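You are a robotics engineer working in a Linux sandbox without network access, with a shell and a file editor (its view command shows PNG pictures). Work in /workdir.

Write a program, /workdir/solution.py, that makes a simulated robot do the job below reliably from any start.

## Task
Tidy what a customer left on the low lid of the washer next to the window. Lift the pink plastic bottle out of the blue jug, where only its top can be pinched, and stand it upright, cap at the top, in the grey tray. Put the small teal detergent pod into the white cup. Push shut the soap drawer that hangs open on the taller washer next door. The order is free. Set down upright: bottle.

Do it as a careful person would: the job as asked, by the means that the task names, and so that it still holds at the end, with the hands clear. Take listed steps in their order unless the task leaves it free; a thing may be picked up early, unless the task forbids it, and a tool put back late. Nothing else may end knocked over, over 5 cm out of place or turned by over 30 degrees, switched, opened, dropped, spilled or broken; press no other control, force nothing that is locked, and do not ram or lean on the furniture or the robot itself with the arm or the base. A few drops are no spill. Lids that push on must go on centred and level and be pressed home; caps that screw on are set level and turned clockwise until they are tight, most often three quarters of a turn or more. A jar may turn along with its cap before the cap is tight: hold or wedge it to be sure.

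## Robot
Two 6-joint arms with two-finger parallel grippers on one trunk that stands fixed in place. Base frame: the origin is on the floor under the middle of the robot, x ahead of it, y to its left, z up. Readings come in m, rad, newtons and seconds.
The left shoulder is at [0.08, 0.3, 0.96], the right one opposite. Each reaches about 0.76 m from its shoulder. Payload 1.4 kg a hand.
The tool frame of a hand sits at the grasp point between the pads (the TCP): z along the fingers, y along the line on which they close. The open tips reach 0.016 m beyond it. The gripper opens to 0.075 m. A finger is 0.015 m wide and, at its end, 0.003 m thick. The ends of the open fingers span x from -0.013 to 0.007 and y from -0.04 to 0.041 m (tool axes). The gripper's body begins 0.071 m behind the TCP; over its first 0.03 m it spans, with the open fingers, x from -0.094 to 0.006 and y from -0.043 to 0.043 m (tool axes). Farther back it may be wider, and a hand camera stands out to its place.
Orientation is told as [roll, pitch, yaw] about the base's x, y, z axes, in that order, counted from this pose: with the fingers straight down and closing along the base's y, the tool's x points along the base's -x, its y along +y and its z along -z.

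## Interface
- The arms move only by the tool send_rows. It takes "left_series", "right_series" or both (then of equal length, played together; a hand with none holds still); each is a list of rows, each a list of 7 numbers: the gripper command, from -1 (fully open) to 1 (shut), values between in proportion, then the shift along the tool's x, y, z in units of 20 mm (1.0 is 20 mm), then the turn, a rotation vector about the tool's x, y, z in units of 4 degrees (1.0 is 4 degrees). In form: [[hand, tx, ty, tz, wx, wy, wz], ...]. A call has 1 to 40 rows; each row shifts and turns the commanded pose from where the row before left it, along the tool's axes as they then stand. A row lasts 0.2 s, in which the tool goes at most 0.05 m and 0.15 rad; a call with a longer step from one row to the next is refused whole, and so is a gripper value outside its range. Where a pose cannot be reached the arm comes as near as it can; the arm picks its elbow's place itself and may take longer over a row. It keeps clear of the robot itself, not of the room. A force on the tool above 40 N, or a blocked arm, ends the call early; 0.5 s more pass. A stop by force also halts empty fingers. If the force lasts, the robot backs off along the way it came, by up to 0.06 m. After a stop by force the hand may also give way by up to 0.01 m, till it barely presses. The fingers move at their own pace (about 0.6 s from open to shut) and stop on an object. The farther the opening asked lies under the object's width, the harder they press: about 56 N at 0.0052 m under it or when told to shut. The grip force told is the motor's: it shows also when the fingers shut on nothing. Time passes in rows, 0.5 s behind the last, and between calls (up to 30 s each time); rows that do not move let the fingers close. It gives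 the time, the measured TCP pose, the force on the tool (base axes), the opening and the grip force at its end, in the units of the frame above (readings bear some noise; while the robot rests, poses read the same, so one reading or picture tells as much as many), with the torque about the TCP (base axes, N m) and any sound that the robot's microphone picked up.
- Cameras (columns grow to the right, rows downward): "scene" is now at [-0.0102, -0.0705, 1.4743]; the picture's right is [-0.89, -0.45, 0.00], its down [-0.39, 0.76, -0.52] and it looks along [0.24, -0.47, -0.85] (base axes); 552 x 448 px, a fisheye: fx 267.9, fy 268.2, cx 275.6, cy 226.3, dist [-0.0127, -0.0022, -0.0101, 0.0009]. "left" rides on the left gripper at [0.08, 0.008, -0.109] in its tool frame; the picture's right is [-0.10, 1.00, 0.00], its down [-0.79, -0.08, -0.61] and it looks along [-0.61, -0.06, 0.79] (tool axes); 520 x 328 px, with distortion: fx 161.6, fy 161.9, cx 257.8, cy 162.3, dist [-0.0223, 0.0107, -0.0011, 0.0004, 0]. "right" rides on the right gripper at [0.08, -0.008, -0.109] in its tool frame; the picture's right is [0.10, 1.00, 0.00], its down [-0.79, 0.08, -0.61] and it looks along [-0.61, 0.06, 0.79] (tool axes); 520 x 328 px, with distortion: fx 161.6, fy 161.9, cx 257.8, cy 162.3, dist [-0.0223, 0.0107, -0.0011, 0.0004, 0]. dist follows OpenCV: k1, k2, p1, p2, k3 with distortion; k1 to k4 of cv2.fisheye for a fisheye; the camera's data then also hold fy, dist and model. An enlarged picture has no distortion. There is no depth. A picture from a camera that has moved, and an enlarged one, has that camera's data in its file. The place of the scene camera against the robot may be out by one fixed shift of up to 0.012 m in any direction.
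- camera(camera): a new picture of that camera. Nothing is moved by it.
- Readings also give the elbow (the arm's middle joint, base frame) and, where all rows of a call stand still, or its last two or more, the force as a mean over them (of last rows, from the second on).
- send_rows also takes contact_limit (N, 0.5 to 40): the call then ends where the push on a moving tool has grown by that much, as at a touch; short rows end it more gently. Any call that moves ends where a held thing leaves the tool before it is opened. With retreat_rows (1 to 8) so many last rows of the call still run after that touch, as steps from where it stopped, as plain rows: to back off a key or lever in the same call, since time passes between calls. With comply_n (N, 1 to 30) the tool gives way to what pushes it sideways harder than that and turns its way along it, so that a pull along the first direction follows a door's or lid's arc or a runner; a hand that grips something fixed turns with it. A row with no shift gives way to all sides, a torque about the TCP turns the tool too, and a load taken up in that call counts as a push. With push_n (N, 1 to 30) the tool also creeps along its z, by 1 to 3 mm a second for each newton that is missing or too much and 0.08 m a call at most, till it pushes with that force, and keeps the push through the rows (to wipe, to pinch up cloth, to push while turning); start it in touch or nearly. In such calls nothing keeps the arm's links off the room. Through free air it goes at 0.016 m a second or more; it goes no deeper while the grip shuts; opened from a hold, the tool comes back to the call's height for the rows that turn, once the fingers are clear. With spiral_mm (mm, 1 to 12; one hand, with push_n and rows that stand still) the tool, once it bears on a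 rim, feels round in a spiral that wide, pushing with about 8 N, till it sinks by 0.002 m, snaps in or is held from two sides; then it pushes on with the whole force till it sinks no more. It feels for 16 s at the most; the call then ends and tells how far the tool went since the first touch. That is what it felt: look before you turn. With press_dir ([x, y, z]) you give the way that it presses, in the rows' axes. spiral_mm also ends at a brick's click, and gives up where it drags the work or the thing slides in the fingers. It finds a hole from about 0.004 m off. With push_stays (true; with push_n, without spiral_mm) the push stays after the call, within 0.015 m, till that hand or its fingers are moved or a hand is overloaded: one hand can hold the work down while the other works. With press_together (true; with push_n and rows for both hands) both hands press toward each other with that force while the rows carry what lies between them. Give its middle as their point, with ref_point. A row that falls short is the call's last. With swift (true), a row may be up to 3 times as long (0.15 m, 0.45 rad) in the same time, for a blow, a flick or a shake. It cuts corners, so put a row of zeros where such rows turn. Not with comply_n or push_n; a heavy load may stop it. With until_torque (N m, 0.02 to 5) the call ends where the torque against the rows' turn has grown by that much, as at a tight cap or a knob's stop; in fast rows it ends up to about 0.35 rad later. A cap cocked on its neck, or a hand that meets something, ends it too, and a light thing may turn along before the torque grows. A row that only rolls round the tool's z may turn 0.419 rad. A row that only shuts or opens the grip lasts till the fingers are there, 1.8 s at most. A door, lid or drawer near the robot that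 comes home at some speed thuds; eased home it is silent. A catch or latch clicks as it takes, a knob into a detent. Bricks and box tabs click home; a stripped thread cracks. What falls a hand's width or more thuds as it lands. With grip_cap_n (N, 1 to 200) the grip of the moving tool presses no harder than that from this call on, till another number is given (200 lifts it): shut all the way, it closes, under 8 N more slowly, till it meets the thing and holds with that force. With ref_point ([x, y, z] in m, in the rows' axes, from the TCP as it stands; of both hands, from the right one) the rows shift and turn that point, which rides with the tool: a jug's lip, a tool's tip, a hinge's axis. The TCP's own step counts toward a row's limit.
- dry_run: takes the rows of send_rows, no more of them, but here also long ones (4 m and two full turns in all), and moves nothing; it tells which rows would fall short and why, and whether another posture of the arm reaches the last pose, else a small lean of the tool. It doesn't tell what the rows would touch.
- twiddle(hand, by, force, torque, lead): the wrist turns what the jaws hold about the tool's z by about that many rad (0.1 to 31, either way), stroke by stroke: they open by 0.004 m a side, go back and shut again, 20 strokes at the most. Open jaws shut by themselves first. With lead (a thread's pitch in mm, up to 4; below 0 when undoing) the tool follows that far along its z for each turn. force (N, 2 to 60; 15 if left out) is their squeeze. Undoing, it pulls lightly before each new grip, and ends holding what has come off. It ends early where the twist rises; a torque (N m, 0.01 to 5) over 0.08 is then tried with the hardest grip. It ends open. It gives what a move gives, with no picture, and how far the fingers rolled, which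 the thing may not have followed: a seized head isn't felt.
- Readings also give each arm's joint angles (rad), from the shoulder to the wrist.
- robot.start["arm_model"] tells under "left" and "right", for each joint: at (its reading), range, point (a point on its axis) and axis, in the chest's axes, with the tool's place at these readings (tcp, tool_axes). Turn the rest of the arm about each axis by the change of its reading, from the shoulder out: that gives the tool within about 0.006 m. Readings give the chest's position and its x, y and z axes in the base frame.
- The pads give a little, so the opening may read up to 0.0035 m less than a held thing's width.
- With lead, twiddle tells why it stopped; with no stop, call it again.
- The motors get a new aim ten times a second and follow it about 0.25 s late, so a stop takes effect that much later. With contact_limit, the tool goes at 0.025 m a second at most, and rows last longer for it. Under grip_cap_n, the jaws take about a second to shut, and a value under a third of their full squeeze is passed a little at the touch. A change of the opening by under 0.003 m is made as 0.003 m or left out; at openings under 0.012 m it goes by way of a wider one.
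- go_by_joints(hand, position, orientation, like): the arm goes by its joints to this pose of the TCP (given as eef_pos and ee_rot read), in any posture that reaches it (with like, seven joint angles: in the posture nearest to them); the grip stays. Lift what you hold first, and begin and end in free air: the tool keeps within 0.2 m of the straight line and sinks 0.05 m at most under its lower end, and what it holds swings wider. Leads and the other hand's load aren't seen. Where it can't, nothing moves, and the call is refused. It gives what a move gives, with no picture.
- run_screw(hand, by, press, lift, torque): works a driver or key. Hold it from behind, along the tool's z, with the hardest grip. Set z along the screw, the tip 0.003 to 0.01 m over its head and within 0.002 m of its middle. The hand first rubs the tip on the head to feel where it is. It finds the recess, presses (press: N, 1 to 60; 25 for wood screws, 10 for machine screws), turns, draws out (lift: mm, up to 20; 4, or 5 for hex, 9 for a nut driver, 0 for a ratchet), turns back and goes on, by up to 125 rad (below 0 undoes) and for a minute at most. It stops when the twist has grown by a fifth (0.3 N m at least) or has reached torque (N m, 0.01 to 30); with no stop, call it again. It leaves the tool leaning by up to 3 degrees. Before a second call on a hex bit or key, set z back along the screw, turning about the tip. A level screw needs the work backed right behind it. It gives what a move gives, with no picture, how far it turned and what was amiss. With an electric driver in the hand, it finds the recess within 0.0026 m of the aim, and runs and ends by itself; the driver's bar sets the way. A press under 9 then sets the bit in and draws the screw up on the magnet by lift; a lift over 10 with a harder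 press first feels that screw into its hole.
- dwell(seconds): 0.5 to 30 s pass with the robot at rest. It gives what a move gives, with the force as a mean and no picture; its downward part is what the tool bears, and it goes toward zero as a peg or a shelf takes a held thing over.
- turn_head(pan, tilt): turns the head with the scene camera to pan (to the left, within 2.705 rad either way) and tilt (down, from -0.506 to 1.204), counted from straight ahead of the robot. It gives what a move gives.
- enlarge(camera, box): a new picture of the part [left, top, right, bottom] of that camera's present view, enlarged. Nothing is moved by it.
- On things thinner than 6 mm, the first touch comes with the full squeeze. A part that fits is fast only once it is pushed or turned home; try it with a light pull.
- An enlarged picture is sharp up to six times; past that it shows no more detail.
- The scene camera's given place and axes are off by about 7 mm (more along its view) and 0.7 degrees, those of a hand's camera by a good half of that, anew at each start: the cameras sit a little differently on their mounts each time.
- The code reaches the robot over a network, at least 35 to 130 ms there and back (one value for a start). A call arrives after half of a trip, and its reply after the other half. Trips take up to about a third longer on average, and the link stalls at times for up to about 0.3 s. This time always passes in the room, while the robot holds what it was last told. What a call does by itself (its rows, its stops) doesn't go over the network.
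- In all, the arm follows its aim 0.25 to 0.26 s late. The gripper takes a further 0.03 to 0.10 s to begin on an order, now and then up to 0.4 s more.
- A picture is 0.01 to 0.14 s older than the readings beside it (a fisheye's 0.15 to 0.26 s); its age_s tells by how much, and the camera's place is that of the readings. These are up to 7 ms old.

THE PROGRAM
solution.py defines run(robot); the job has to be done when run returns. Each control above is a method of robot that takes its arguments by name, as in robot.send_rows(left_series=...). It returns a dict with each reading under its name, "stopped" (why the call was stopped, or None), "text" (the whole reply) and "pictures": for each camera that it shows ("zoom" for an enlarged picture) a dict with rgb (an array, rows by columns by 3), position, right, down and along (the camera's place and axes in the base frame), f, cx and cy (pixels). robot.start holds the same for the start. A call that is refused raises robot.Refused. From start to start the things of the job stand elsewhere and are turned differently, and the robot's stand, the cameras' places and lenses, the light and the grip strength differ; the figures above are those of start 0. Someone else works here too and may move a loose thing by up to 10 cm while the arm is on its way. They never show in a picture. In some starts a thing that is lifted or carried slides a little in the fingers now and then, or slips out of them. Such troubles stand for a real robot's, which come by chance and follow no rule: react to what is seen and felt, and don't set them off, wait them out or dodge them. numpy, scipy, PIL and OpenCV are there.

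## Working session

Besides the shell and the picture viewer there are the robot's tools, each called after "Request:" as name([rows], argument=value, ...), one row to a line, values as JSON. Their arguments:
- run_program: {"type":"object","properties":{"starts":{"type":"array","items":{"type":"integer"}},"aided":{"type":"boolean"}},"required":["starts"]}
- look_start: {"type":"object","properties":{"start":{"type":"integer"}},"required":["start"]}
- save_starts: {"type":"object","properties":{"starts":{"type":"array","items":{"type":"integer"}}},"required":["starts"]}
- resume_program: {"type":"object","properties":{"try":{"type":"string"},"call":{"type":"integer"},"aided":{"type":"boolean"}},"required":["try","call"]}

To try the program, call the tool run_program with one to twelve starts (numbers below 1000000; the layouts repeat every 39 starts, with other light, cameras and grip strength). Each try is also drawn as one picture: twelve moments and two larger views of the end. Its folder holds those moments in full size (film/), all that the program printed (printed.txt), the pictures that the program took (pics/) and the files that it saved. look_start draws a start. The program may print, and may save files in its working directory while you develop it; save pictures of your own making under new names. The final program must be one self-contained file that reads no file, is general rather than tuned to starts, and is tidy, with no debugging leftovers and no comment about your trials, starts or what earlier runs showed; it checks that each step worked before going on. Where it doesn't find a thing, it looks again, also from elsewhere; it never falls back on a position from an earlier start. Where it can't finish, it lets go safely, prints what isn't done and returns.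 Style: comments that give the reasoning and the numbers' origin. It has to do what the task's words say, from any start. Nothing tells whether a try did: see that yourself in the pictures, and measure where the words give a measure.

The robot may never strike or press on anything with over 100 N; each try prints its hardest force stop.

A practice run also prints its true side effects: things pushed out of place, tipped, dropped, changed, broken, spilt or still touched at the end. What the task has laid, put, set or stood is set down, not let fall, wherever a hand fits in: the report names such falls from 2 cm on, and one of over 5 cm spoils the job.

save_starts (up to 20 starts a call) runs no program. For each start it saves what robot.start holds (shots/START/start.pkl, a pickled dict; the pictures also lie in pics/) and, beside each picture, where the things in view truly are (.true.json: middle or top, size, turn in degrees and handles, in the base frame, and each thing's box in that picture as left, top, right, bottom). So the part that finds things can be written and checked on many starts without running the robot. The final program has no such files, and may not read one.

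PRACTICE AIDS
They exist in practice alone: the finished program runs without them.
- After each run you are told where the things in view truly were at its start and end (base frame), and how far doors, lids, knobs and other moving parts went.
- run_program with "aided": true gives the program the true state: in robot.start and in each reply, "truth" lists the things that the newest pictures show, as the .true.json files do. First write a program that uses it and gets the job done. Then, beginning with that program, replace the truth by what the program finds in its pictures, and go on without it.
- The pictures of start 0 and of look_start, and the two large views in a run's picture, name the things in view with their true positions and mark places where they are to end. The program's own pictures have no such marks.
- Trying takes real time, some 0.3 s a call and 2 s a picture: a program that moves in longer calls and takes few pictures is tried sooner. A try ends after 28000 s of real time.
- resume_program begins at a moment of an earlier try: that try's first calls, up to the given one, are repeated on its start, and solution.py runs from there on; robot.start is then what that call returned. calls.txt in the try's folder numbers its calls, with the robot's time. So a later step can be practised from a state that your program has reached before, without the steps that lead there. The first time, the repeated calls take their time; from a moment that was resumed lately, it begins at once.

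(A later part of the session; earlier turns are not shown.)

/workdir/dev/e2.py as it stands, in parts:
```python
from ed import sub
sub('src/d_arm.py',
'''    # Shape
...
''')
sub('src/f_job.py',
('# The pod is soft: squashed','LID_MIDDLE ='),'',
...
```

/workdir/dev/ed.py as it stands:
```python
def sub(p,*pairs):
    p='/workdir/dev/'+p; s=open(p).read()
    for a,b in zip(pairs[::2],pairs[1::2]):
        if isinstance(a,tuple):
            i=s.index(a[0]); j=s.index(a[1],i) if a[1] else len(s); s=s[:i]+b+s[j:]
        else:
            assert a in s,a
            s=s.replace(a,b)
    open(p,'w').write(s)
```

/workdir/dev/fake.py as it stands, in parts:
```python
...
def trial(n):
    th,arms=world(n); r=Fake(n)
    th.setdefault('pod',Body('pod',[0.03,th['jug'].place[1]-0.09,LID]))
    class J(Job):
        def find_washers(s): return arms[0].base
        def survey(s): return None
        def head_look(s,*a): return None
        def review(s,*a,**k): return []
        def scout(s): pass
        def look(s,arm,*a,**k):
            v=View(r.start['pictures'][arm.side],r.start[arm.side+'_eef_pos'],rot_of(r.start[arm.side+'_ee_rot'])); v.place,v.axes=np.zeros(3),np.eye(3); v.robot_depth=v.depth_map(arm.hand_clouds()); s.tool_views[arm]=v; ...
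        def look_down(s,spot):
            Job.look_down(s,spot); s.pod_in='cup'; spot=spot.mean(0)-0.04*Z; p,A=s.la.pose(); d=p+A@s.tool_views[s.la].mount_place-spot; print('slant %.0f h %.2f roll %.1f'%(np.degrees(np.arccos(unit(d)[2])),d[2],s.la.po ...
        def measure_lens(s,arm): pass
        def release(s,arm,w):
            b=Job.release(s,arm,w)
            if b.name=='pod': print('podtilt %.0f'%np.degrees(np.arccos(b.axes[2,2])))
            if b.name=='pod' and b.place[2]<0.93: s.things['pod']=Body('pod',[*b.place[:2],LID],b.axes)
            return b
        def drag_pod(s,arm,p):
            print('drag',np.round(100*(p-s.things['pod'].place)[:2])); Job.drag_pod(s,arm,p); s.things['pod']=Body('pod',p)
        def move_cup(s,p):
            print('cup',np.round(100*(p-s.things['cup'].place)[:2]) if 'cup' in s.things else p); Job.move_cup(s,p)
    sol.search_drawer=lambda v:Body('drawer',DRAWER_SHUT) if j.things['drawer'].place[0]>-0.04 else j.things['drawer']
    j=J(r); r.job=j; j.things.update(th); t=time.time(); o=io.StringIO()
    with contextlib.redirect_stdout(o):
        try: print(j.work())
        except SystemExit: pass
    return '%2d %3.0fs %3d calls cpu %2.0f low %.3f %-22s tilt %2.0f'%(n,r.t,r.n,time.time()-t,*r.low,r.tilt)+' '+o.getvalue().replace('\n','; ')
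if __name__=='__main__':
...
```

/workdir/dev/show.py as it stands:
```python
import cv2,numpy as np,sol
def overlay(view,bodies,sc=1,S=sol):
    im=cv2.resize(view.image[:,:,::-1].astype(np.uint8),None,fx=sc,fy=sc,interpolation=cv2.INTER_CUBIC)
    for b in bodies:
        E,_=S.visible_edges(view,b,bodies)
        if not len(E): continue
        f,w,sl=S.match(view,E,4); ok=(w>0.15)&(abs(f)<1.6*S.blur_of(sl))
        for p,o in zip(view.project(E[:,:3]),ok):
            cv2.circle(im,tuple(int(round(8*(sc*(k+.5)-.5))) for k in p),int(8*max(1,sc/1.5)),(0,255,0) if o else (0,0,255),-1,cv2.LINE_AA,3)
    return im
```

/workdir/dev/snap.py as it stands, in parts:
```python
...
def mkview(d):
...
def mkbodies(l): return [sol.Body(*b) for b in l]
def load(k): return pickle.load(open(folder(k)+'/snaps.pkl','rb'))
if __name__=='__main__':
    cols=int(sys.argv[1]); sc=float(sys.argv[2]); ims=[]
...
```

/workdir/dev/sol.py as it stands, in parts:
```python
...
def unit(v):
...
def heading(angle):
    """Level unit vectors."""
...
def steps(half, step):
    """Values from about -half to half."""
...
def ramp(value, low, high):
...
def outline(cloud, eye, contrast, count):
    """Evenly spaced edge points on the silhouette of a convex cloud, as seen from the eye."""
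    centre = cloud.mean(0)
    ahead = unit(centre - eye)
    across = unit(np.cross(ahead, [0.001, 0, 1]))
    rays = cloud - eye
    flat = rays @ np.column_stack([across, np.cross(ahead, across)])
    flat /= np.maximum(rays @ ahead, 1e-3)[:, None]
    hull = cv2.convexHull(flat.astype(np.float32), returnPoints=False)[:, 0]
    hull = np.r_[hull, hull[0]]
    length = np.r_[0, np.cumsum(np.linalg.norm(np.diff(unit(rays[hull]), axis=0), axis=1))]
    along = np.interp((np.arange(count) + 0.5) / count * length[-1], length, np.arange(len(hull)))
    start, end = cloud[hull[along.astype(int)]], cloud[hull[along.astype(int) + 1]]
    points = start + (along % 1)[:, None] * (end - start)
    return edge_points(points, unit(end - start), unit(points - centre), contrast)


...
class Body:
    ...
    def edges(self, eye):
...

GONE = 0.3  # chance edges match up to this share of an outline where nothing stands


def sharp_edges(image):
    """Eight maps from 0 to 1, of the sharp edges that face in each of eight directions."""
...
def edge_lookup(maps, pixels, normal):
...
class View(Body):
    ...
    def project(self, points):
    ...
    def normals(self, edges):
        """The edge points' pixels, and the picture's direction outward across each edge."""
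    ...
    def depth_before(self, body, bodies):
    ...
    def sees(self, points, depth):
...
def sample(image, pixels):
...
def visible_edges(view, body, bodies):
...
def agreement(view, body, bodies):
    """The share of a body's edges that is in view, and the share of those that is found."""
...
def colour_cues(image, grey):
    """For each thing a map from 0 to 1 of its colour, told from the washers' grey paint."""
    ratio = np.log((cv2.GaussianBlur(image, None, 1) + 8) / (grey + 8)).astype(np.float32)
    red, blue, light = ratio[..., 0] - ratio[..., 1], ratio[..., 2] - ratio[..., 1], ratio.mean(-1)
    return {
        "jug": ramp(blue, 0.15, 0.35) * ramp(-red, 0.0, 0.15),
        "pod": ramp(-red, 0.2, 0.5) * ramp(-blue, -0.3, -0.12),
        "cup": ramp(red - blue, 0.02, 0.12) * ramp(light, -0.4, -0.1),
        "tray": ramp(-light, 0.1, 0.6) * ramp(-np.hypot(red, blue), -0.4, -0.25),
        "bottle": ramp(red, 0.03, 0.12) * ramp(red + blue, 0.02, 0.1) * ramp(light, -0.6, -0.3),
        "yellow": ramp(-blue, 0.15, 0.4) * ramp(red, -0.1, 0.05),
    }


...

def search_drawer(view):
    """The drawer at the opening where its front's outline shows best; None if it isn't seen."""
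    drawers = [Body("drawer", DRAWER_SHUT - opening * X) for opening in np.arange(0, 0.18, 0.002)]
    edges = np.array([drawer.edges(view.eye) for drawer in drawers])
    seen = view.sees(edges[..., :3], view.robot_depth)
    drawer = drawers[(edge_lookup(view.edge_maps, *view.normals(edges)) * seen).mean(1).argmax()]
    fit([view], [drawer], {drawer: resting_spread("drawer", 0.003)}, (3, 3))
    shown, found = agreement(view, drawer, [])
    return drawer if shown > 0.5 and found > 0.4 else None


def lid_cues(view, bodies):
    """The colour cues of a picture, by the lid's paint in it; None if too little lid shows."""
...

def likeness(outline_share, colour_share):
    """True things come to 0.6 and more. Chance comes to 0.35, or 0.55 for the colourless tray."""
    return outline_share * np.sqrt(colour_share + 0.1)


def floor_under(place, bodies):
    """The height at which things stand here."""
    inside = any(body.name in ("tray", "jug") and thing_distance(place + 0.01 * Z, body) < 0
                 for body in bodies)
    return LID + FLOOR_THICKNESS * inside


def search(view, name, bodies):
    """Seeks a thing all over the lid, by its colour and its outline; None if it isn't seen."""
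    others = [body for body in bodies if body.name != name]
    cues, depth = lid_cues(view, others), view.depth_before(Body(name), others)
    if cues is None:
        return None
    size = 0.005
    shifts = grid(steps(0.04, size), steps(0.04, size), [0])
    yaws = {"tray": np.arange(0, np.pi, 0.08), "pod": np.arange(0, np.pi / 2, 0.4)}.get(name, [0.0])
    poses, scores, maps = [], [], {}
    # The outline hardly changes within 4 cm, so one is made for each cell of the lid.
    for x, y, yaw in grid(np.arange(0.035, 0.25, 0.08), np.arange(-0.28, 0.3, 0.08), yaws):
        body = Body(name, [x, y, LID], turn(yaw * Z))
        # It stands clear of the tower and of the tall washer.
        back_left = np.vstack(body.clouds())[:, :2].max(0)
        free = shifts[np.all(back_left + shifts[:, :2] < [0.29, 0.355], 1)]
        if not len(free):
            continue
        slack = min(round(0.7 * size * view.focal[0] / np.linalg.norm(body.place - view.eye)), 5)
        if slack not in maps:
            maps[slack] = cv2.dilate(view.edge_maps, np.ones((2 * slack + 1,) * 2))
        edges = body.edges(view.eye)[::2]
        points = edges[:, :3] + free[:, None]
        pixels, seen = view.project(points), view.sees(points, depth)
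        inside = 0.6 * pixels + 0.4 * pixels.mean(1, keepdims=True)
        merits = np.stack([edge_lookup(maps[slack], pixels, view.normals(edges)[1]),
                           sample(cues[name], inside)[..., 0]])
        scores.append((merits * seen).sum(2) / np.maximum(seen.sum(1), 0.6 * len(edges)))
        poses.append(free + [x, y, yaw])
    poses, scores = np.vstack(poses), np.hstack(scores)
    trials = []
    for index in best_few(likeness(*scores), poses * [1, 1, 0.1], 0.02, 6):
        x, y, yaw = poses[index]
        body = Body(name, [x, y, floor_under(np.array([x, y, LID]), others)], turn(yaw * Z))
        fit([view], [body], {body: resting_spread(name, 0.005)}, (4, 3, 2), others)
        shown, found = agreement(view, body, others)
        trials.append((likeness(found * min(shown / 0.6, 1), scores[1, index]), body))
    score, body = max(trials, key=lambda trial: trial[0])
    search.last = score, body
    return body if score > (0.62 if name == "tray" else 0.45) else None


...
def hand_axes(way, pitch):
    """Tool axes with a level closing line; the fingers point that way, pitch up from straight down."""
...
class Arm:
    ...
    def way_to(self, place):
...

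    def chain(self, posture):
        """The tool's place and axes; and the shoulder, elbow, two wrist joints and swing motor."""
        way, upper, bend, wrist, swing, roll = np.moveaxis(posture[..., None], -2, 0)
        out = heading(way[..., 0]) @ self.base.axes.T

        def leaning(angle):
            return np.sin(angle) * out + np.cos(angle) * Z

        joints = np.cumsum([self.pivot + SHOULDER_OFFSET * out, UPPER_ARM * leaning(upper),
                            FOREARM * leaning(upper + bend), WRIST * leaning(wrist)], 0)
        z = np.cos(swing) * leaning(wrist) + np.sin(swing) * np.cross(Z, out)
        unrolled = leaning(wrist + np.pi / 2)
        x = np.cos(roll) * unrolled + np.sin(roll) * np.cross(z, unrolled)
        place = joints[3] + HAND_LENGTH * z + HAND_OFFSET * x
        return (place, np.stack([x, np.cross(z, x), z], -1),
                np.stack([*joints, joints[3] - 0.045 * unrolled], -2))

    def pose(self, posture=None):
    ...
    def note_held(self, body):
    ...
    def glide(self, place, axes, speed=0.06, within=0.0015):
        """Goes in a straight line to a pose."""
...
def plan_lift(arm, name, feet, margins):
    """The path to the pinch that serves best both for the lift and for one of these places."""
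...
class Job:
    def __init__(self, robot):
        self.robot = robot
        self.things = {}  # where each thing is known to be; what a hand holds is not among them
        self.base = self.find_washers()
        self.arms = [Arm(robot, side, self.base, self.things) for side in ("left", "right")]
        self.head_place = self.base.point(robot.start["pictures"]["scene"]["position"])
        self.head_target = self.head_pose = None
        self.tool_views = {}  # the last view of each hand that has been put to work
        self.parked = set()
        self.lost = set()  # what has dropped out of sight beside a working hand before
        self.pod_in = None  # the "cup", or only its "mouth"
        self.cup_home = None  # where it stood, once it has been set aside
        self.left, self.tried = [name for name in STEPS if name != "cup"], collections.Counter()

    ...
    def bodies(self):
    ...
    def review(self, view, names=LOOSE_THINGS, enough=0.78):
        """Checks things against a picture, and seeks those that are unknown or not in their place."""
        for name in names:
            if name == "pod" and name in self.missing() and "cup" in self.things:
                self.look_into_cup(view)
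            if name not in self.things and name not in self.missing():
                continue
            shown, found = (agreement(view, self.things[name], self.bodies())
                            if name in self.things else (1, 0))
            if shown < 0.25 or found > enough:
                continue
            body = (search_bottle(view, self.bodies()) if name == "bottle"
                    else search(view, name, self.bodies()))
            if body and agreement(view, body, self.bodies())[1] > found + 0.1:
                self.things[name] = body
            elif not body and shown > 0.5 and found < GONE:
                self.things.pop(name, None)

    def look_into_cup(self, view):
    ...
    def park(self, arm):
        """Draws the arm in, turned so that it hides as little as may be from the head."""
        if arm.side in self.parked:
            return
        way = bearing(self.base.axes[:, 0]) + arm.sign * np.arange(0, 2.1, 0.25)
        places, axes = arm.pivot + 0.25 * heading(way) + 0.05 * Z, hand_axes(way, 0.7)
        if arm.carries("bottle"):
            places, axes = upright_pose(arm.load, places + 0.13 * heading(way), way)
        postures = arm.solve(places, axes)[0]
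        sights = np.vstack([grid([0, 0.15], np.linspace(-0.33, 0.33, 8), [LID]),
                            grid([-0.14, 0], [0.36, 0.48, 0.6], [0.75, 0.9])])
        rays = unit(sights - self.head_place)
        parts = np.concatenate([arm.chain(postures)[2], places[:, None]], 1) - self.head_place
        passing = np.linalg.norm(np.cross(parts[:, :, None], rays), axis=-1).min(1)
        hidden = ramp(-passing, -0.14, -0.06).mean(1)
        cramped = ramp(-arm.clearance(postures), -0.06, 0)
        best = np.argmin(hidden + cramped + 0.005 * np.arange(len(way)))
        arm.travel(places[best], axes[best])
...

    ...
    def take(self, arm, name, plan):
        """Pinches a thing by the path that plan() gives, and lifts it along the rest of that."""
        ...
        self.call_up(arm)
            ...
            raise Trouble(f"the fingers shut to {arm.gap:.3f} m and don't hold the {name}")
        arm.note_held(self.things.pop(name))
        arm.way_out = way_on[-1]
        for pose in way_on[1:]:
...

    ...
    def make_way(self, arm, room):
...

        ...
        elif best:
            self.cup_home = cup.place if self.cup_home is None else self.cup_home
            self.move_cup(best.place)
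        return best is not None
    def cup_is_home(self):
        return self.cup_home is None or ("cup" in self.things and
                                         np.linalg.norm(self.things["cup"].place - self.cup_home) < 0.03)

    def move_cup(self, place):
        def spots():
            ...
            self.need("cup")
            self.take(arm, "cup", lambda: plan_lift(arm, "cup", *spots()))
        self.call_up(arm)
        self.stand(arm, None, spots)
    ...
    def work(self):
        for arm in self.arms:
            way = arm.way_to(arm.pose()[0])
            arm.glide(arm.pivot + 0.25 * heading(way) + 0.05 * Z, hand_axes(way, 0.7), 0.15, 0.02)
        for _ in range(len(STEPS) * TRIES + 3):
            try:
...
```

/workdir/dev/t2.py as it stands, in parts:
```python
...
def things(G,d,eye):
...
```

```bash
cd /workdir/runs/017_start1; awk '$1>=171 && $1<=213' log.txt | grep -E '#|search' | sed 's/  */ /g; s/draw[^;]*; //' | cut -c1-170; cd /workdir/dev
```

```text
173 255.8 #44 right jug 38/87 e[0 1 0]; tray 30/86 e[-1 0 0]; cup 100/83 e[-2 3 0]; bott 5/73 e[-2 2 0]; wash 16/83
175 261.8 #45 head jug 100/100 e[0 1 0]; tray 83/81 e[-1 0 0]; cup 40/85 e[-2 3 0]; bott 100/86 e[-2 2 0]; wash 49/91
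179 266.9 #46 head jug 100/99 e[0 1 0]; tray 83/78 e[-1 0 0]; bott 100/86 e[-2 2 0]; wash 51/92
180 266.9 #47 right jug 72/90 e[0 1 0]; cup 100/52 e[-2 3 0]; wash 15/99
180 266.9 search cup ok 0.58 [ 0.218 -0.214 0.905]
183 272.4 #48 head jug 100/98 e[0 1 0]; tray 83/79 e[-1 0 0]; bott 100/87 e[-2 2 0]; wash 48/91
184 272.4 #49 right jug 42/77 e[0 1 0]; cup 100/56 e[174 46 -1]; wash 18/97
192 281.3 #50 right jug 8/73 e[0 1 0]; cup 100/35 e[174 46 -1]; wash 18/100
192 281.3 search cup NONE 0.28 [ 0.24 -0.239 0.905]
195 284.8 #51 right cup 100/37 e[174 46 -1]; wash 16/100
195 284.8 search cup NONE 0.27 [ 0.174 -0.204 0.905]
200 297.4 search cup NONE 0.20 [ 0.042 -0.262 0.905]
200 297.4 #52 head jug 100/100 e[0 1 0]; tray 83/83 e[-1 0 0]; bott 100/87 e[-2 2 0]; wash 48/91
202 305.0 #53 right jug 58/100 e[0 1 0]; tray 21/75 e[-1 0 0]; bott 39/76 e[-2 2 0]; wash 31/82
202 305.0 search cup NONE 0.35 [ 0.043 -0.259 0.905]
203 305.0 search cup NONE 0.12 [0.189 0.044 0.905]
203 305.0 #54 head jug 100/100 e[0 1 0]; tray 83/81 e[-1 0 0]; bott 100/88 e[-2 2 0]; wash 43/90
207 317.0 #55 right jug 88/92 e[0 1 0]; tray 34/84 e[-1 0 0]; wash 24/96
207 317.0 search cup NONE 0.16 [ 0.047 -0.071 0.905]
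208 317.0 search cup NONE 0.25 [ 0.043 -0.261 0.905]
208 317.0 #56 head jug 43/99 e[0 1 0]; tray 83/82 e[-1 0 0]; bott 100/85 e[-2 2 0]; wash 31/88
212 331.2 #57 right tray 91/66 e[-1 0 0]; bott 100/78 e[-2 2 0]; wash 11/97
212 331.2 search cup NONE 0.14 [0.05 0.26 0.905]
213 331.2 search tray NONE 0.57 [0.124 0.217 0.905]
213 331.2 search cup ok 0.56 [ 0.041 -0.261 0.905]
213 331.2 #58 head tray 46/74 e[-1 0 0]; bott 19/100 e[-2 2 0]; cup 100/81 e[-2 0 0]; wash 23/77
```

```bash
cd /workdir/dev; python snap.py 2 1.3 017_start1:47r,49,53r,52,45,54
```

```text
(no output)
```

View /workdir/dev/m.png

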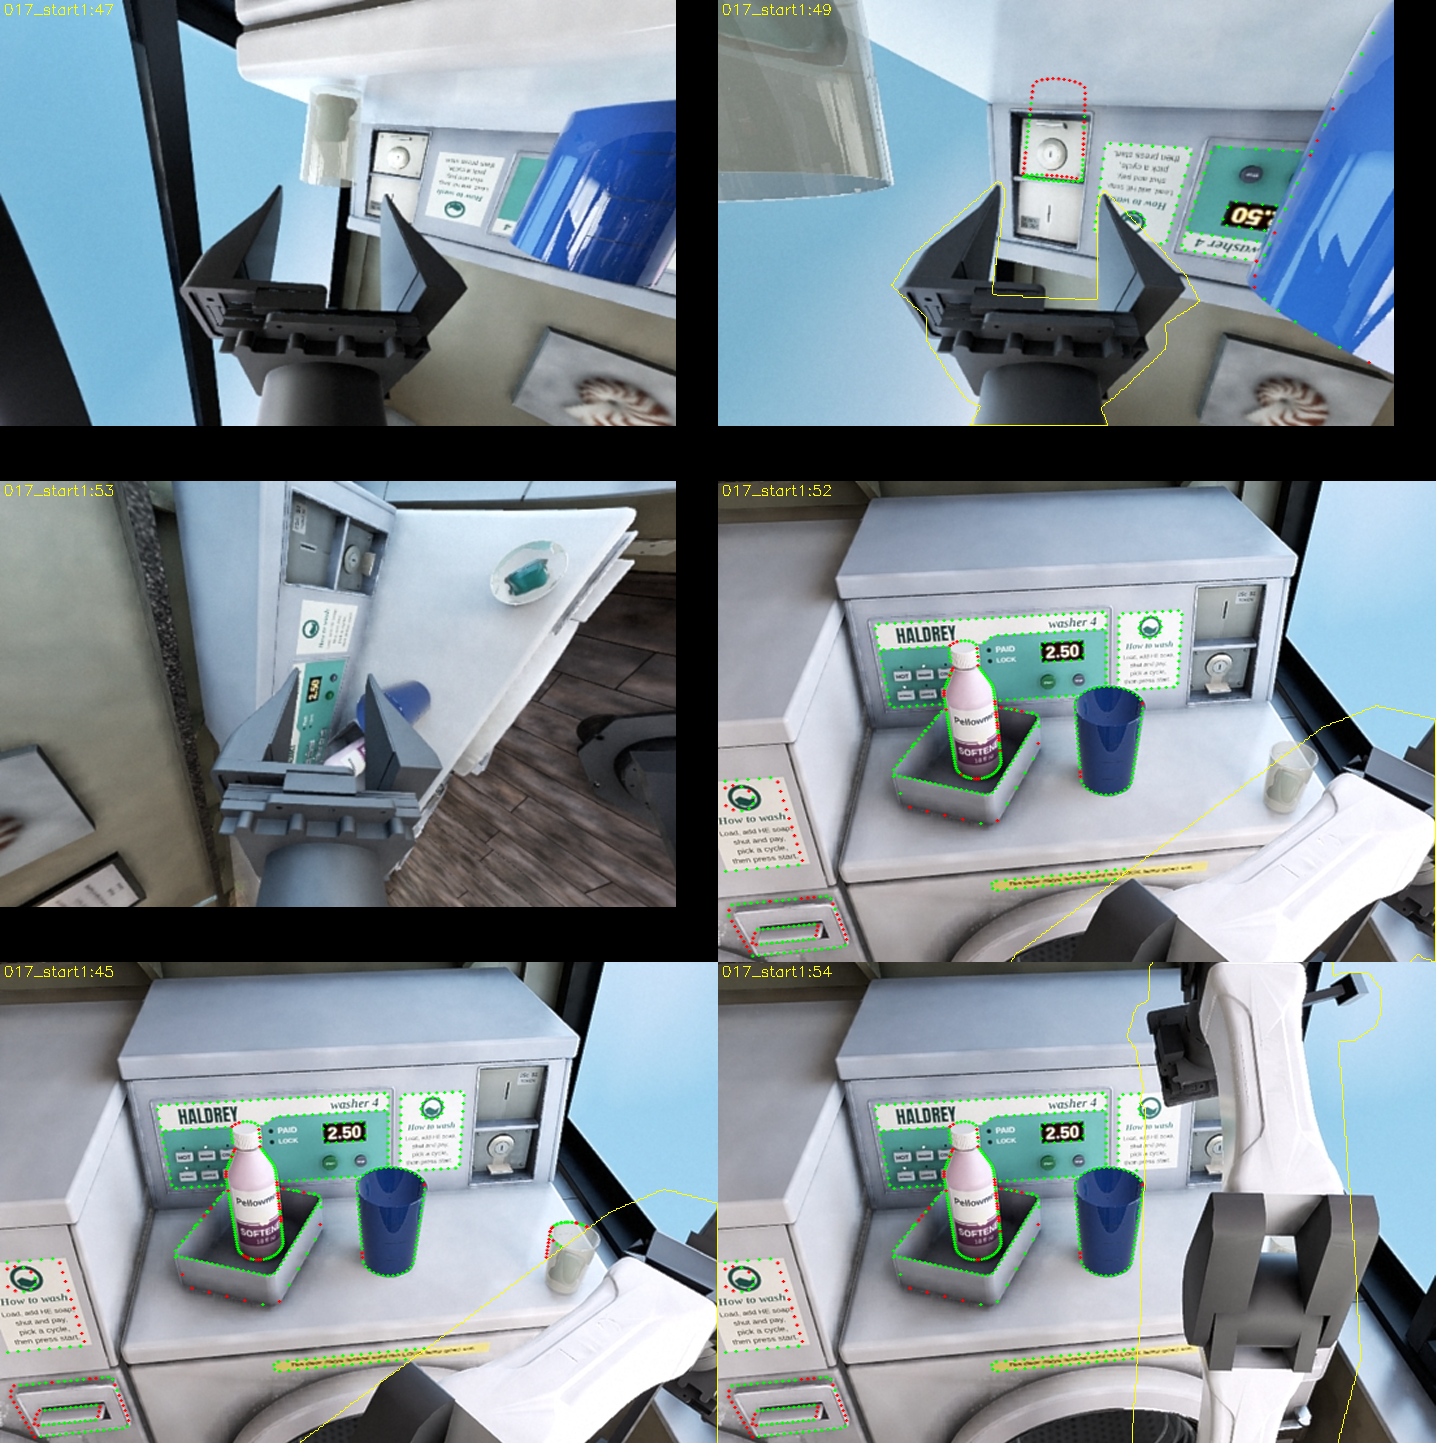

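```bash
cd /workdir/dev; ls -la /workdir/runs/*/snaps.pkl | awk '{print $5/1e6, $9}' | sed 's#/workdir/runs/##; s#/snaps.pkl##' | tr '\n' ' '; cat > w1.py <<'EOF'
"""candidates of search over all recorded views -> cands.pkl"""
import glob,pickle,sys,numpy as np,sol,inspect
from sol import *
from snap import mkview,mkbodies
src=inspect.getsource(sol.search).replace('def search','def search2').replace("        trials.append((likeness(found * min(shown / 0.6, 1), scores[1, index]), body))","        trials.append((shown,found,scores[1,index],body,cues,depth))")
src=src[:src.index('    score, body = max')]+'    return trials\n'
exec(src,sol.__dict__)
def work(f):
    out=[]
    try: S=pickle.load(open(f,'rb'))
    except Exception: return out
    for i,s in enumerate(S):
        if s['tag']=='lens' or not s.get('F'): continue
        if s['tag']=='head' and i%3: continue
        v=mkview(s['view']); B=mkbodies(s['bodies']); F=s['F']
        for b in B:
            n=b.name
            if n not in s['T'] or n in s['held'] or n=='drawer' or (n=='tray' and i%4): continue
            t=F[0].T@(np.array(s['T'][n]['centre'])-F[1])
            if np.linalg.norm((t-b.place)[:2])>0.006: continue
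            sh,fo=agreement(v,b,B)
            for shown,found,col,c,cues,depth in sol.search2(v,n,B) or []:
                E,_=visible_edges(v,c,B)
                if len(E)<5: continue
                px,nr=v.normals(E); slack=np.hypot(1,0.001*v.focal[0]/np.linalg.norm(E[:,:3]-v.eye,axis=1))
                cl=[edge_lookup(v.edge_maps,px+(o+steps(1,.5))[:,None,None]*slack[:,None]*nr,nr).max(0).mean() for o in(4,7,10)]
                allpx=v.project(c.edges(v.eye)[:,:3]).mean(0)
                rings=[sample(cues[n],k*px+(1-k)*allpx).mean() for k in(.3,.6,.85,1.3)]
                out.append(dict(f=f.split('/')[-2],i=i,tag=s['tag'],n=n,err=np.linalg.norm((t-c.place)[:2]),shown=shown,found=found,col=col,cl=np.mean(cl),rings=rings,slant=np.degrees(np.arccos(unit(v.eye-c.place)[2])),dist=np.linalg.norm(v.eye-c.place),tsh=sh,tfo=fo,place=c.place,podin='pod' not in [x.name for x in B]))
    return out
if __name__=='__main__':
    from multiprocessing import Pool
    R=sum(Pool(2).map(work,sorted(glob.glob('/workdir/runs/01[2-9]*/snaps.pkl')),1),[])
    pickle.dump(R,open('cands.pkl','wb')); print(len(R))
EOF
time OMP_NUM_THREADS=1 timeout 570 python -W ignore w1.py
```

```text
5e-06 007_start25 17.1001 008_start25 32.5065 010_start25 40.3569 011_start25 40.3587 012_start4 40.3458 012_start8 35.1273 013_start0 23.5443 013_start11 31.8186 013_start16 22.6102 013_start2 29.344 014_start39 22.5901 014_start40 22.6119 014_start46 25.5193 014_start51 20.7869 014_start53 24.0437 014_start55 22.6111 014_start60 22.613 014_start69 22.6126 014_start70 33.9748 014_start74 30.9177 016_start30 24.0576 016_start31 27.4963 016_start35 26.0467 016_start74 46.156 017_start1 32.8851 017_start43 35.5071 017_start47 35.5003 017_start53 11241
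real	6m11.125s
user	12m2.077s
sys	0m2.557s
```

```bash
cd /workdir/dev; cat > w2.py <<'EOF'
import pickle,numpy as np,collections
R=pickle.load(open('cands.pkl','rb'))
def ev(name,f):
    print(name)
    for n in('jug','tray','bottle','cup','pod'):
        G=collections.defaultdict(list)
        for r in R:
            if r['n']==n: G[r['f'],r['i']].append(r)
        o=[]
        for head in(True,False):
            T=[];Fa=[]
            for g in G.values():
                if (g[0]['tag']=='head')!=head: continue
                t=[f(r) for r in g if r['err']<0.01]; fa=[f(r) for r in g if r['err']>0.025 and (g[0]['tsh']<0.3 or r['err']>0.08)]
                if g[0]['tsh']>0.7: T.append(max(t,default=0))
                if fa: Fa.append(max(fa))
            o.append('%s n%3d true %s false %s'%('head' if head else 'hand',len(T),np.percentile(T,[2,5,15,50]).round(2) if T else '',np.percentile(Fa,[90,98,100]).round(2)))
        print('  %-6s'%n,' | '.join(o))
vis=lambda r:min(r['shown']/.6,1)
if __name__=='__main__':
    ev('old',lambda r:r['found']*vis(r)*np.sqrt(r['col']+.1))
    ev('clutter',lambda r:(r['found']-0.6*r['cl'])*vis(r)*np.sqrt(r['col']+.1))
    ev('clutter, weak colour',lambda r:(r['found']-0.6*r['cl'])*vis(r)*np.sqrt(r['col']*.7+.3))
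    ev('found only',lambda r:(r['found'])*vis(r))
EOF
python w2.py
```

```text
old
  jug    head n100 true [0.82 0.85 0.92 0.98] false [0.42 0.47 0.55] | hand n 86 true [0.75 0.83 0.88 0.94] false [0.46 0.57 0.79]
  tray   head n 50 true [0.78 0.79 0.82 0.9 ] false [0.66 0.66 0.66] | hand n 23 true [0. 0. 0. 0.] false [0.49 0.58 0.6 ]
  bottle head n 22 true [0.61 0.61 0.63 0.69] false [0.18 0.19 0.26] | hand n  4 true [0.3  0.31 0.32 0.39] false [0.23 0.29 0.32]
  cup    head n 78 true [0.32 0.44 0.54 0.71] false [0.22 0.26 0.38] | hand n188 true [0.1  0.17 0.25 0.58] false [0.45 0.58 0.75]
  pod    head n 44 true [0.87 0.88 0.92 0.96] false [0.17 0.18 0.18] | hand n166 true [0.   0.   0.   0.73] false [0.35 0.39 0.55]
clutter
  jug    head n100 true [0.79 0.81 0.9  0.96] false [0.32 0.37 0.44] | hand n 86 true [0.72 0.73 0.78 0.86] false [0.39 0.47 0.68]
  tray   head n 50 true [0.63 0.64 0.7  0.76] false [0.55 0.59 0.59] | hand n 23 true [0. 0. 0. 0.] false [0.41 0.47 0.55]
  bottle head n 22 true [0.54 0.55 0.57 0.65] false [0.14 0.16 0.18] | hand n  4 true [0.29 0.3  0.31 0.36] false [0.18 0.24 0.29]
  cup    head n 78 true [0.29 0.41 0.51 0.66] false [0.19 0.21 0.34] | hand n188 true [0.06 0.15 0.22 0.52] false [0.34 0.5  0.72]
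  pod    head n 44 true [0.72 0.73 0.78 0.83] false [0.15 0.16 0.16] | hand n166 true [0.   0.   0.   0.57] false [0.28 0.32 0.4 ]
clutter, weak colour
  jug    head n100 true [0.77 0.79 0.87 0.92] false [0.32 0.36 0.43] | hand n 86 true [0.7  0.71 0.76 0.83] false [0.39 0.46 0.65]
  tray   head n 50 true [0.63 0.63 0.68 0.73] false [0.53 0.56 0.57] | hand n 23 true [0. 0. 0. 0.] false [0.4  0.46 0.55]
  bottle head n 22 true [0.58 0.59 0.6  0.68] false [0.21 0.21 0.24] | hand n  4 true [0.37 0.37 0.38 0.44] false [0.25 0.32 0.35]
  cup    head n 78 true [0.42 0.5  0.52 0.66] false [0.23 0.27 0.34] | hand n188 true [0.09 0.25 0.33 0.54] false [0.36 0.51 0.69]
  pod    head n 44 true [0.68 0.7  0.75 0.79] false [0.26 0.27 0.27] | hand n166 true [0.   0.   0.   0.55] false [0.31 0.37 0.39]
found only
  jug    head n100 true [0.85 0.87 0.92 0.97] false [0.51 0.57 0.58] | hand n 86 true [0.8  0.84 0.88 0.92] false [0.52 0.6  0.75]
  tray   head n 50 true [0.78 0.8  0.85 0.9 ] false [0.64 0.65 0.66] | hand n 23 true [0. 0. 0. 0.] false [0.58 0.73 0.74]
  bottle head n 22 true [0.83 0.83 0.85 0.89] false [0.44 0.46 0.47] | hand n  4 true [0.59 0.59 0.61 0.71] false [0.52 0.6  0.68]
  cup    head n 78 true [0.68 0.69 0.72 0.81] false [0.45 0.5  0.62] | hand n188 true [0.25 0.49 0.59 0.71] false [0.64 0.71 0.76]
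  pod    head n 44 true [0.84 0.84 0.89 0.92] false [0.55 0.56 0.56] | hand n166 true [0.   0.   0.   0.74] false [0.61 0.7  0.73]
```

```bash
cd /workdir/dev; cat > w3.py <<'EOF'
from w2 import *
fs={'old':lambda r:r['found']*vis(r)*np.sqrt(r['col']+.1),'new':lambda r:(r['found']-0.6*r['cl'])*vis(r)*np.sqrt(r['col']*.7+.3),'ring':lambda r:(r['found']-0.6*r['cl'])*vis(r)*np.sqrt(max(np.mean(r['rings'][1:3])-0.5*r['rings'][3],0)*.7+.3)}
for n in('cup','pod','jug','tray','bottle'):
  for lo,hi in((0,40),(40,60),(60,72),(72,100)):
    Q=[r for r in R if r['n']==n and r['tag']!='head' and lo<=r['slant']<hi]
    T=[r for r in Q if r['err']<0.01 and r['tsh']>.7]; Fa=[r for r in Q if r['err']>0.025 and (r['tsh']<0.3 or r['err']>0.08)]
    print(n,lo,hi,len(T),len(Fa),'col',np.percentile([r['col'] for r in T] or [0],[10,50]).round(2),*['%s T%s F%s'%(k,np.percentile([f(r) for r in T] or [0],[3,15,50]).round(2),np.percentile([f(r) for r in Fa] or [0],[99,100]).round(2)) for k,f in fs.items()])
G=collections.defaultdict(list)
for r in R:
    if r['n']=='pod' and r['tag']!='head' and r['tsh']>.7: G[r['f'],r['i']].append(r)
print([(k[0][4:],k[1],g[0]['tag'][0],round(g[0]['tfo'],2)) for k,g in G.items() if min(r['err'] for r in g)>0.01][:30:2])
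EOF
python w3.py | sed 's/np.float32//g'
```

```text
cup 0 40 28 39 col [0.17 0.35] old T[0.28 0.46 0.63] F[0.21 0.23] new T[0.42 0.53 0.66] F[0.17 0.18] ring T[0.42 0.51 0.65] F[0.14 0.14]
cup 40 60 33 120 col [0.21 0.57] old T[0.39 0.51 0.63] F[0.28 0.3 ] new T[0.43 0.51 0.59] F[0.23 0.29] ring T[0.38 0.47 0.54] F[0.22 0.27]
cup 60 72 98 173 col [0.35 0.65] old T[0.32 0.45 0.6 ] F[0.6  0.75] new T[0.25 0.39 0.56] F[0.5  0.69] ring T[0.23 0.36 0.52] F[0.45 0.64]
cup 72 100 82 415 col [0.   0.33] old T[0.17 0.19 0.41] F[0.59 0.69] new T[0.22 0.29 0.37] F[0.51 0.64] ring T[0.22 0.29 0.35] F[0.44 0.58]
pod 0 40 53 18 col [0.98 1.  ] old T[0.3  0.37 0.69] F[0.15 0.15] new T[0.17 0.22 0.55] F[0.24 0.24] ring T[0.17 0.21 0.54] F[0.24 0.24]
pod 40 60 154 20 col [0.92 0.99] old T[0.34 0.44 0.65] F[0.19 0.19] new T[0.2  0.31 0.51] F[0.27 0.27] ring T[0.18 0.3  0.48] F[0.27 0.27]
pod 60 72 192 17 col [0.52 0.91] old T[0.39 0.5  0.64] F[0.19 0.19] new T[0.25 0.37 0.48] F[0.31 0.31] ring T[0.23 0.33 0.45] F[0.31 0.31]
pod 72 100 105 311 col [0.36 0.82] old T[0.33 0.48 0.63] F[0.39 0.55] new T[0.29 0.38 0.48] F[0.33 0.39] ring T[0.26 0.35 0.46] F[0.33 0.37]
jug 0 40 3 88 col [0.67 0.84] old T[0.76 0.78 0.83] F[0.21 0.28] new T[0.74 0.74 0.76] F[0.2  0.26] ring T[0.68 0.7  0.75] F[0.21 0.26]
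jug 40 60 11 144 col [0.95 1.  ] old T[0.79 0.88 0.94] F[0.41 0.47] new T[0.69 0.71 0.85] F[0.38 0.44] ring T[0.66 0.69 0.85] F[0.39 0.44]
jug 60 72 44 179 col [0.82 1.  ] old T[0.72 0.88 0.93] F[0.66 0.78] new T[0.67 0.75 0.84] F[0.49 0.65] ring T[0.71 0.75 0.83] F[0.49 0.62]
jug 72 100 46 401 col [0.78 0.93] old T[0.78 0.86 0.93] F[0.57 0.79] new T[0.7  0.74 0.8 ] F[0.46 0.54] ring T[0.69 0.75 0.8 ] F[0.46 0.51]
tray 0 40 0 10 col [0. 0.] old T[0. 0. 0.] F[0.3 0.3] new T[0. 0. 0.] F[0.22 0.22] ring T[0. 0. 0.] F[0.18 0.19]
tray 40 60 1 79 col [0.95 0.95] old T[0.64 0.64 0.64] F[0.39 0.42] new T[0.49 0.49 0.49] F[0.3  0.32] ring T[0.43 0.43 0.43] F[0.27 0.28]
tray 60 72 5 126 col [0.79 0.8 ] old T[0.71 0.71 0.74] F[0.47 0.5 ] new T[0.6 0.6 0.6] F[0.37 0.39] ring T[0.53 0.53 0.56] F[0.34 0.35]
tray 72 100 4 132 col [0.82 0.86] old T[0.66 0.68 0.72] F[0.58 0.6 ] new T[0.51 0.52 0.56] F[0.47 0.55] ring T[0.48 0.49 0.53] F[0.42 0.48]
bottle 0 40 1 162 col [0.2 0.2] old T[0.43 0.43 0.43] F[0.21 0.22] new T[0.48 0.48 0.48] F[0.18 0.22] ring T[0.47 0.47 0.47] F[0.18 0.25]
bottle 40 60 1 355 col [0.25 0.25] old T[0.54 0.54 0.54] F[0.25 0.28] new T[0.54 0.54 0.54] F[0.26 0.29] ring T[0.55 0.55 0.55] F[0.26 0.28]
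bottle 60 72 0 409 col [0. 0.] old T[0. 0. 0.] F[0.3  0.32] new T[0. 0. 0.] F[0.32 0.35] ring T[0. 0. 0.] F[0.32 0.34]
bottle 72 100 2 725 col [0.17 0.18] old T[0.3  0.31 0.32] F[0.26 0.31] new T[0.36 0.37 0.39] F[0.26 0.34] ring T[0.38 0.38 0.4 ] F[0.26 0.34]
[('start4', 4, 'l', (0.3)), ('start0', 10, 'l', (0.2)), ('start2', 4, 'l', (0.22)), ('start2', 6, 'l', (0.15)), ('start39', 5, 'l', (0.11)), ('start40', 4, 'l', (0.11)), ('start46', 5, 'l', (0.52)), ('start53', 4, 'l', (0.44)), ('start53', 6, 'l', (0.35)), ('start60', 5, 'l', (0.15)), ('start69', 2, 'l', (0.86)), ('start30', 2, 'l', (0.84)), ('start1', 4, 'l', (0.21)), ('start43', 42, 'r', (0.87)), ('start53', 5, 'l', (0.46))]
```

```bash
cd /workdir/dev; cat > e3.py <<'EOF'
from ed import sub
sub('src/c_vision.py',
'''GONE = 0.3  # chance edges match up to this share of an outline where nothing stands
''','''GONE = 0.3  # chance edges match up to this share of an outline where nothing stands
# The likeness that a thing must have to count as found: over that of anything else on the lid.
FOUND = {"jug": 0.58, "tray": 0.62, "bottle": 0.4, "cup": 0.42, "pod": 0.3}
''',
'''        "cup": ramp(red - blue, 0.02, 0.12) * ramp(light, -0.4, -0.1),
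''','''        "cup": 0.2 + 0.8 * ramp(red - blue, 0.02, 0.12) * ramp(light, -0.4, -0.1),  # half clear
''',
('def likeness(','def floor_under'),'''def likeness(outline_share, colour_share):
    return outline_share * np.sqrt(colour_share + 0.1)


def colour_within(cue, pixels):
    """The cue on a ring well inside an outline."""
    return sample(cue, 0.6 * pixels + 0.4 * pixels.mean(-2, keepdims=True))[..., 0]


def likeness_of(view, body, bodies):
    """How well the part of a thing that is in view shows; NaN if the picture can't tell."""
    cues, points = lid_cues(view, bodies), body.edges(view.eye)[:, :3]
    seen = view.sees(points, view.depth_before(body, bodies))
    if cues is None or not seen.any():
        return np.nan
    return likeness(agreement(view, body, bodies)[1],
                    colour_within(cues[body.name], view.project(points))[seen].mean())


''',
'''        free = shifts[np.all(back_left + shifts[:, :2] < [0.29, 0.355], 1)]
''','''        free = shifts[np.all(back_left + shifts[:, :2] < [0.29, 0.355], 1)]
        # At under 27 degrees the panel's clutter lies behind it: that only does to find it close by.
        free = free[np.any([unit(view.eye - body.place - free)[:, 2] > 0.45]
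                           + [np.linalg.norm(body.place + free - last.place, axis=1) < 0.05
                              for last in bodies if last.name == name], 0)]
''',
'''        inside = 0.6 * pixels + 0.4 * pixels.mean(1, keepdims=True)
''','',
'sample(cues[name], inside)[..., 0]])','colour_within(cues[name], pixels)])',
'''    poses, scores = np.vstack(poses)''','''    if not poses:
        return None
    poses, scores = np.vstack(poses)''',
'score > (0.62 if name == "tray" else 0.45)','score > FOUND[name]')
sub('src/f_job.py',
'''            elif not body and shown > 0.5 and found < GONE:
                self.things.pop(name, None)
''','''            elif not body and name in self.things and shown > 0.5:
                if found < GONE or likeness_of(view, self.things[name], self.bodies()) < 0.6 * FOUND[name]:
                    del self.things[name]
''',
'''            self.cup_home = cup.place if self.cup_home is None else self.cup_home
''','',
'''            self.take(arm, "cup", lambda: plan_lift(arm, "cup", *spots()))
''','''            self.take(arm, "cup", lambda: plan_lift(arm, "cup", *spots()))
''',
'''        arm.note_held(self.things.pop(name))
''','''        self.homes.setdefault(name, self.things[name].place)
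        arm.note_held(self.things.pop(name))
''',
'''        self.cup_home = None  # where it stood, once it has been set aside
''','''        self.homes = {}  # where each thing was first taken from
''',
('        return self.cup_home is None or','    def move_cup'),'''        if "cup" not in self.homes:
            return True
        return "cup" in self.things and np.linalg.norm(self.things["cup"].place - self.homes["cup"]) < 0.03

''','self.cup_home','self.homes["cup"]',
'''        places, axes = arm.pivot + 0.25 * heading(way) + 0.05 * Z, hand_axes(way, 0.7)
''','''        places, axes = arm.drawn_in(way)
''','places + 0.13 * heading(way)','places + 0.1 * heading(way)',
'''            way = arm.way_to(arm.pose()[0])
            arm.glide(arm.pivot + 0.25 * heading(way) + 0.05 * Z, hand_axes(way, 0.7), 0.15, 0.02)
''','''            arm.glide(*arm.drawn_in(arm.way_to(arm.pose()[0])), 0.15, 0.02)
''')
sub('src/d_arm.py','''    def chain(self''','''    def drawn_in(self, way):
        """The pose in which the arm, turned that way, lies folded low."""
        return self.pivot + 0.28 * heading(way) + 0.05 * Z, hand_axes(way, 1.1)

    def chain(self''')
EOF
python e3.py; python build.py dev
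cat > w4.py <<'EOF'
"""review with true and displaced beliefs over recorded views"""
import glob,pickle,sys,numpy as np,sol,collections
from sol import *
from snap import mkview,mkbodies
def work(f):
    out=[]; rng=np.random.default_rng(1)
    try: S=pickle.load(open(f,'rb'))
    except Exception: return out
    for i,s in enumerate(S):
        if s['tag']=='lens' or not s.get('F') or (s['tag']=='head' and i%3): continue
        v=mkview(s['view']); B=mkbodies(s['bodies']); F=s['F']
        for b in B:
            n=b.name
            if n not in s['T'] or n in s['held'] or n=='drawer': continue
            t=F[0].T@(np.array(s['T'][n]['centre'])-F[1])
            if np.linalg.norm((t-b.place)[:2])>0.006 or agreement(v,b,B)[0]<0.25: continue
            if s['tag']=='left' and any(x.name=='drawer' and x.place[0]<-0.03 for x in B): continue
            for d in (0,rng.uniform(.02,.1)):
                if d and n in('jug','bottle','tray') and i%4: continue
                c=copy.copy(b); c.place=b.place+d*heading(rng.uniform(0,7))
                if d and (not(0.02<c.place[0]<0.22 and abs(c.place[1])<0.3) or agreement(v,c,B)[0]<0.5): continue
                j=Job.__new__(Job); j.things={x.name:(c if x is b else x) for x in B}; j.arms=[]; j.pod_in='cup'
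                j.review(v,[n],0.78 if s['tag']=='head' else 0.55)
                r=j.things.get(n); e=None if r is None else np.linalg.norm((r.place-t)[:2])
                out.append((n,'head' if s['tag']=='head' else 'hand',bool(d),'lost' if r is None else 'good' if e<0.008 else 'kept' if r is c else 'wrong',f.split('/')[-2],i,round(d,2),e and round(e,3)))
    return out
if __name__=='__main__':
    from multiprocessing import Pool
    R=sum(Pool(2).map(work,sorted(glob.glob('/workdir/runs/01[2-9]*/snaps.pkl')),1),[]); pickle.dump(R,open('rev.pkl','wb'))
    for k in sorted({r[:3] for r in R}): print(k,dict(collections.Counter(r[3] for r in R if r[:3]==k)))
    for k in sorted({r[:4] for r in R}):
        if k[3] in('wrong','kept') or (k[3]=='lost' and not k[2]): print(k,' '.join('%s:%d(%s)'%(r[4],r[5],r[7]) for r in R if r[:4]==k)[:260])
EOF
time OMP_NUM_THREADS=1 timeout 570 python -W ignore w4.py
```

```text
('bottle', 'hand', False) {'good': 144, 'lost': 1}
('bottle', 'hand', True) {'good': 1, 'lost': 4}
('bottle', 'head', False) {'good': 84}
('bottle', 'head', True) {'good': 33}
('cup', 'hand', False) {'good': 216}
('cup', 'hand', True) {'good': 83, 'lost': 30, 'kept': 5, 'wrong': 8}
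('cup', 'head', False) {'good': 89}
('cup', 'head', True) {'good': 54, 'lost': 1}
('jug', 'hand', False) {'good': 300}
('jug', 'hand', True) {'lost': 15, 'good': 9}
('jug', 'head', False) {'good': 122}
('jug', 'head', True) {'good': 49, 'lost': 1}
('pod', 'hand', False) {'good': 131, 'wrong': 1}
('pod', 'hand', True) {'good': 72, 'lost': 19, 'wrong': 13, 'kept': 3}
('pod', 'head', False) {'good': 70}
('pod', 'head', True) {'good': 46}
('tray', 'hand', False) {'good': 135}
('tray', 'hand', True) {'lost': 6, 'good': 2, 'kept': 4}
('tray', 'head', False) {'good': 138}
('tray', 'head', True) {'good': 38}
('bottle', 'hand', False, 'lost') 016_start30:37(None)
('cup', 'hand', True, 'kept') 014_start39:17(0.076) 014_start46:16(0.088) 014_start69:15(0.078) 014_start70:15(0.055) 014_start74:15(0.022)
('cup', 'hand', True, 'wrong') 014_start74:17(0.013) 016_start30:41(0.05) 016_start30:42(0.025) 016_start35:36(0.037) 017_start1:60(0.036) 017_start43:40(0.052) 017_start53:39(0.047) 017_start53:47(0.053)
('pod', 'hand', False, 'wrong') 014_start53:10(0.01)
('pod', 'hand', True, 'kept') 014_start51:9(0.023) 017_start53:16(0.056) 017_start53:18(0.032)
('pod', 'hand', True, 'wrong') 013_start11:27(0.025) 013_start2:11(0.008) 014_start51:31(0.019) 014_start55:2(0.009) 014_start74:11(0.011) 014_start74:29(0.014) 016_start35:15(0.027) 017_start1:9(0.018) 017_start1:15(0.075) 017_start43:42(0.008) 017_start47:36(0.012) 017_start53:36(0.02) 01
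('tray', 'hand', True, 'kept') 014_start46:12(0.036) 014_start55:24(0.037) 014_start60:12(0.036) 014_start70:12(0.037)
real	1m55.943s
user	3m41.466s
sys	0m2.229s
```

```bash
cd /workdir/dev; python - <<'EOF'
import pickle
C=pickle.load(open('/workdir/runs/017_start1/calls.pkl','rb'))
for n,k,r in C['calls']:
    t=[t for t in r.get('truth',[]) or [] if 'pod' in t['name']]
    if t: print(t[0]['centre'],t[0].get('yaw')); break
from ed import sub
sub('u3.py','PODS={','PODS={1:(%s,%s,%s),'%(*t[0]['centre'][:2],t[0].get('yaw',0)))
EOF
OMP_NUM_THREADS=1 python -W ignore fake.py | sed 's/slant [^;]*;//; s/None;//; s/  */ /g; s/calls cpu//' | cut -c1-130
```

```text
[0.329, -0.716, 0.914] 74.0
 0 122s 53  4 low 0.028 right close_in bottle tilt 4 podtilt 50; 
 1 125s 53  4 low 0.023 right close_in pod tilt 0 podtilt 50; 
 2 123s 53  5 low 0.024 left close_in tilt 3 podtilt 40; 
 3 119s 53  4 low 0.025 right close_in bottle tilt 6 podtilt 38; 
 4 148s 66  9 low 0.019 right park tilt 3 drag [-1. -6.]; podtilt 40; 
 5 120s 53  5 low 0.024 right close_in bottle tilt 9 podtilt 29; 
 6 121s 53  5 low 0.028 left close_in tilt 0 podtilt 35; 
 7 123s 53  4 low 0.022 right close_in bottle tilt 20 podtilt 36; 
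 8 172s 89  11 low 0.025 right close_in bottle tilt 6 cup [ 1. -7.]; podtilt 40; cup [-1. 7.]; 
 9 119s 53  4 low 0.025 right close_in bottle tilt 6 podtilt 48; 
10 120s 53  4 low 0.028 right close_in bottle tilt 4 podtilt 47; 
11 148s 66  7 low 0.024 left close_in tilt 6 drag [-9. 0.]; podtilt 44; 
12 128s 55  5 low 0.020 left close_in bottle tilt 14 podtilt 37; 
13 120s 53  5 low 0.027 right close_in bottle tilt 8 podtilt 38; 
14 174s 89  12 low 0.025 right close_in bottle tilt 9 cup [1. 7.]; podtilt 40; cup [-1. -7.]; 
15 121s 53  5 low 0.023 left close_in tilt 0 podtilt 51; 
16 115s 53  3 low 0.029 right close_in bottle tilt 0 podtilt 50; 
17 119s 53  4 low 0.027 right close_in bottle tilt 3 podtilt 34; 
18 154s 71  9 low 0.025 right close_in bottle tilt 6 podtilt 48; 
19 121s 53  4 low 0.025 right close_in bottle tilt 8 podtilt 27; 
20 120s 53  4 low 0.024 left close_in tilt 6 podtilt 48; 
21 121s 53  6 low 0.022 right close_in tilt 9 podtilt 34; 
22 116s 53  4 low 0.024 right close_in bottle tilt 9 podtilt 42; 
23 118s 53  4 low 0.029 right close_in bottle tilt 0 podtilt 29; 
24 118s 53  4 low 0.029 right close_in bottle tilt 0 podtilt 29; 
25 120s 53  4 low 0.026 right look_down tilt 0 podtilt 38; 
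26 119s 53  4 low 0.024 left close_in tilt 11 podtilt 50; 
27 119s 53  4 low 0.026 right close_in bottle tilt 6 podtilt 51; 
28 120s 53  4 low 0.028 right close_in bottle tilt 8 podtilt 30; 
29 125s 53  3 low 0.028 right close_in bottle tilt 0 podtilt 48; 
30 141s 66  9 low 0.014 right park tilt 6 drag [-2. -4.]; podtilt 37; 
31 118s 53  5 low 0.026 right close_in bottle tilt 11 podtilt 47; 
32 116s 53  4 low 0.025 right close_in bottle tilt 14 podtilt 42; 
33 127s 55  7 low 0.020 left close_in bottle tilt 14 podtilt 46; 
34 120s 53  4 low 0.028 right close_in bottle tilt 0 podtilt 35; 
35 143s 66  8 low 0.024 left close_in tilt 8 drag [-9. -2.]; podtilt 39; 
36 116s 53  4 low 0.027 right close_in bottle tilt 3 podtilt 44; 
37 119s 53  4 low 0.020 right close_in tilt 8 podtilt 29; 
38 121s 53  4 low 0.028 right close_in bottle tilt 0 podtilt 47; 
```

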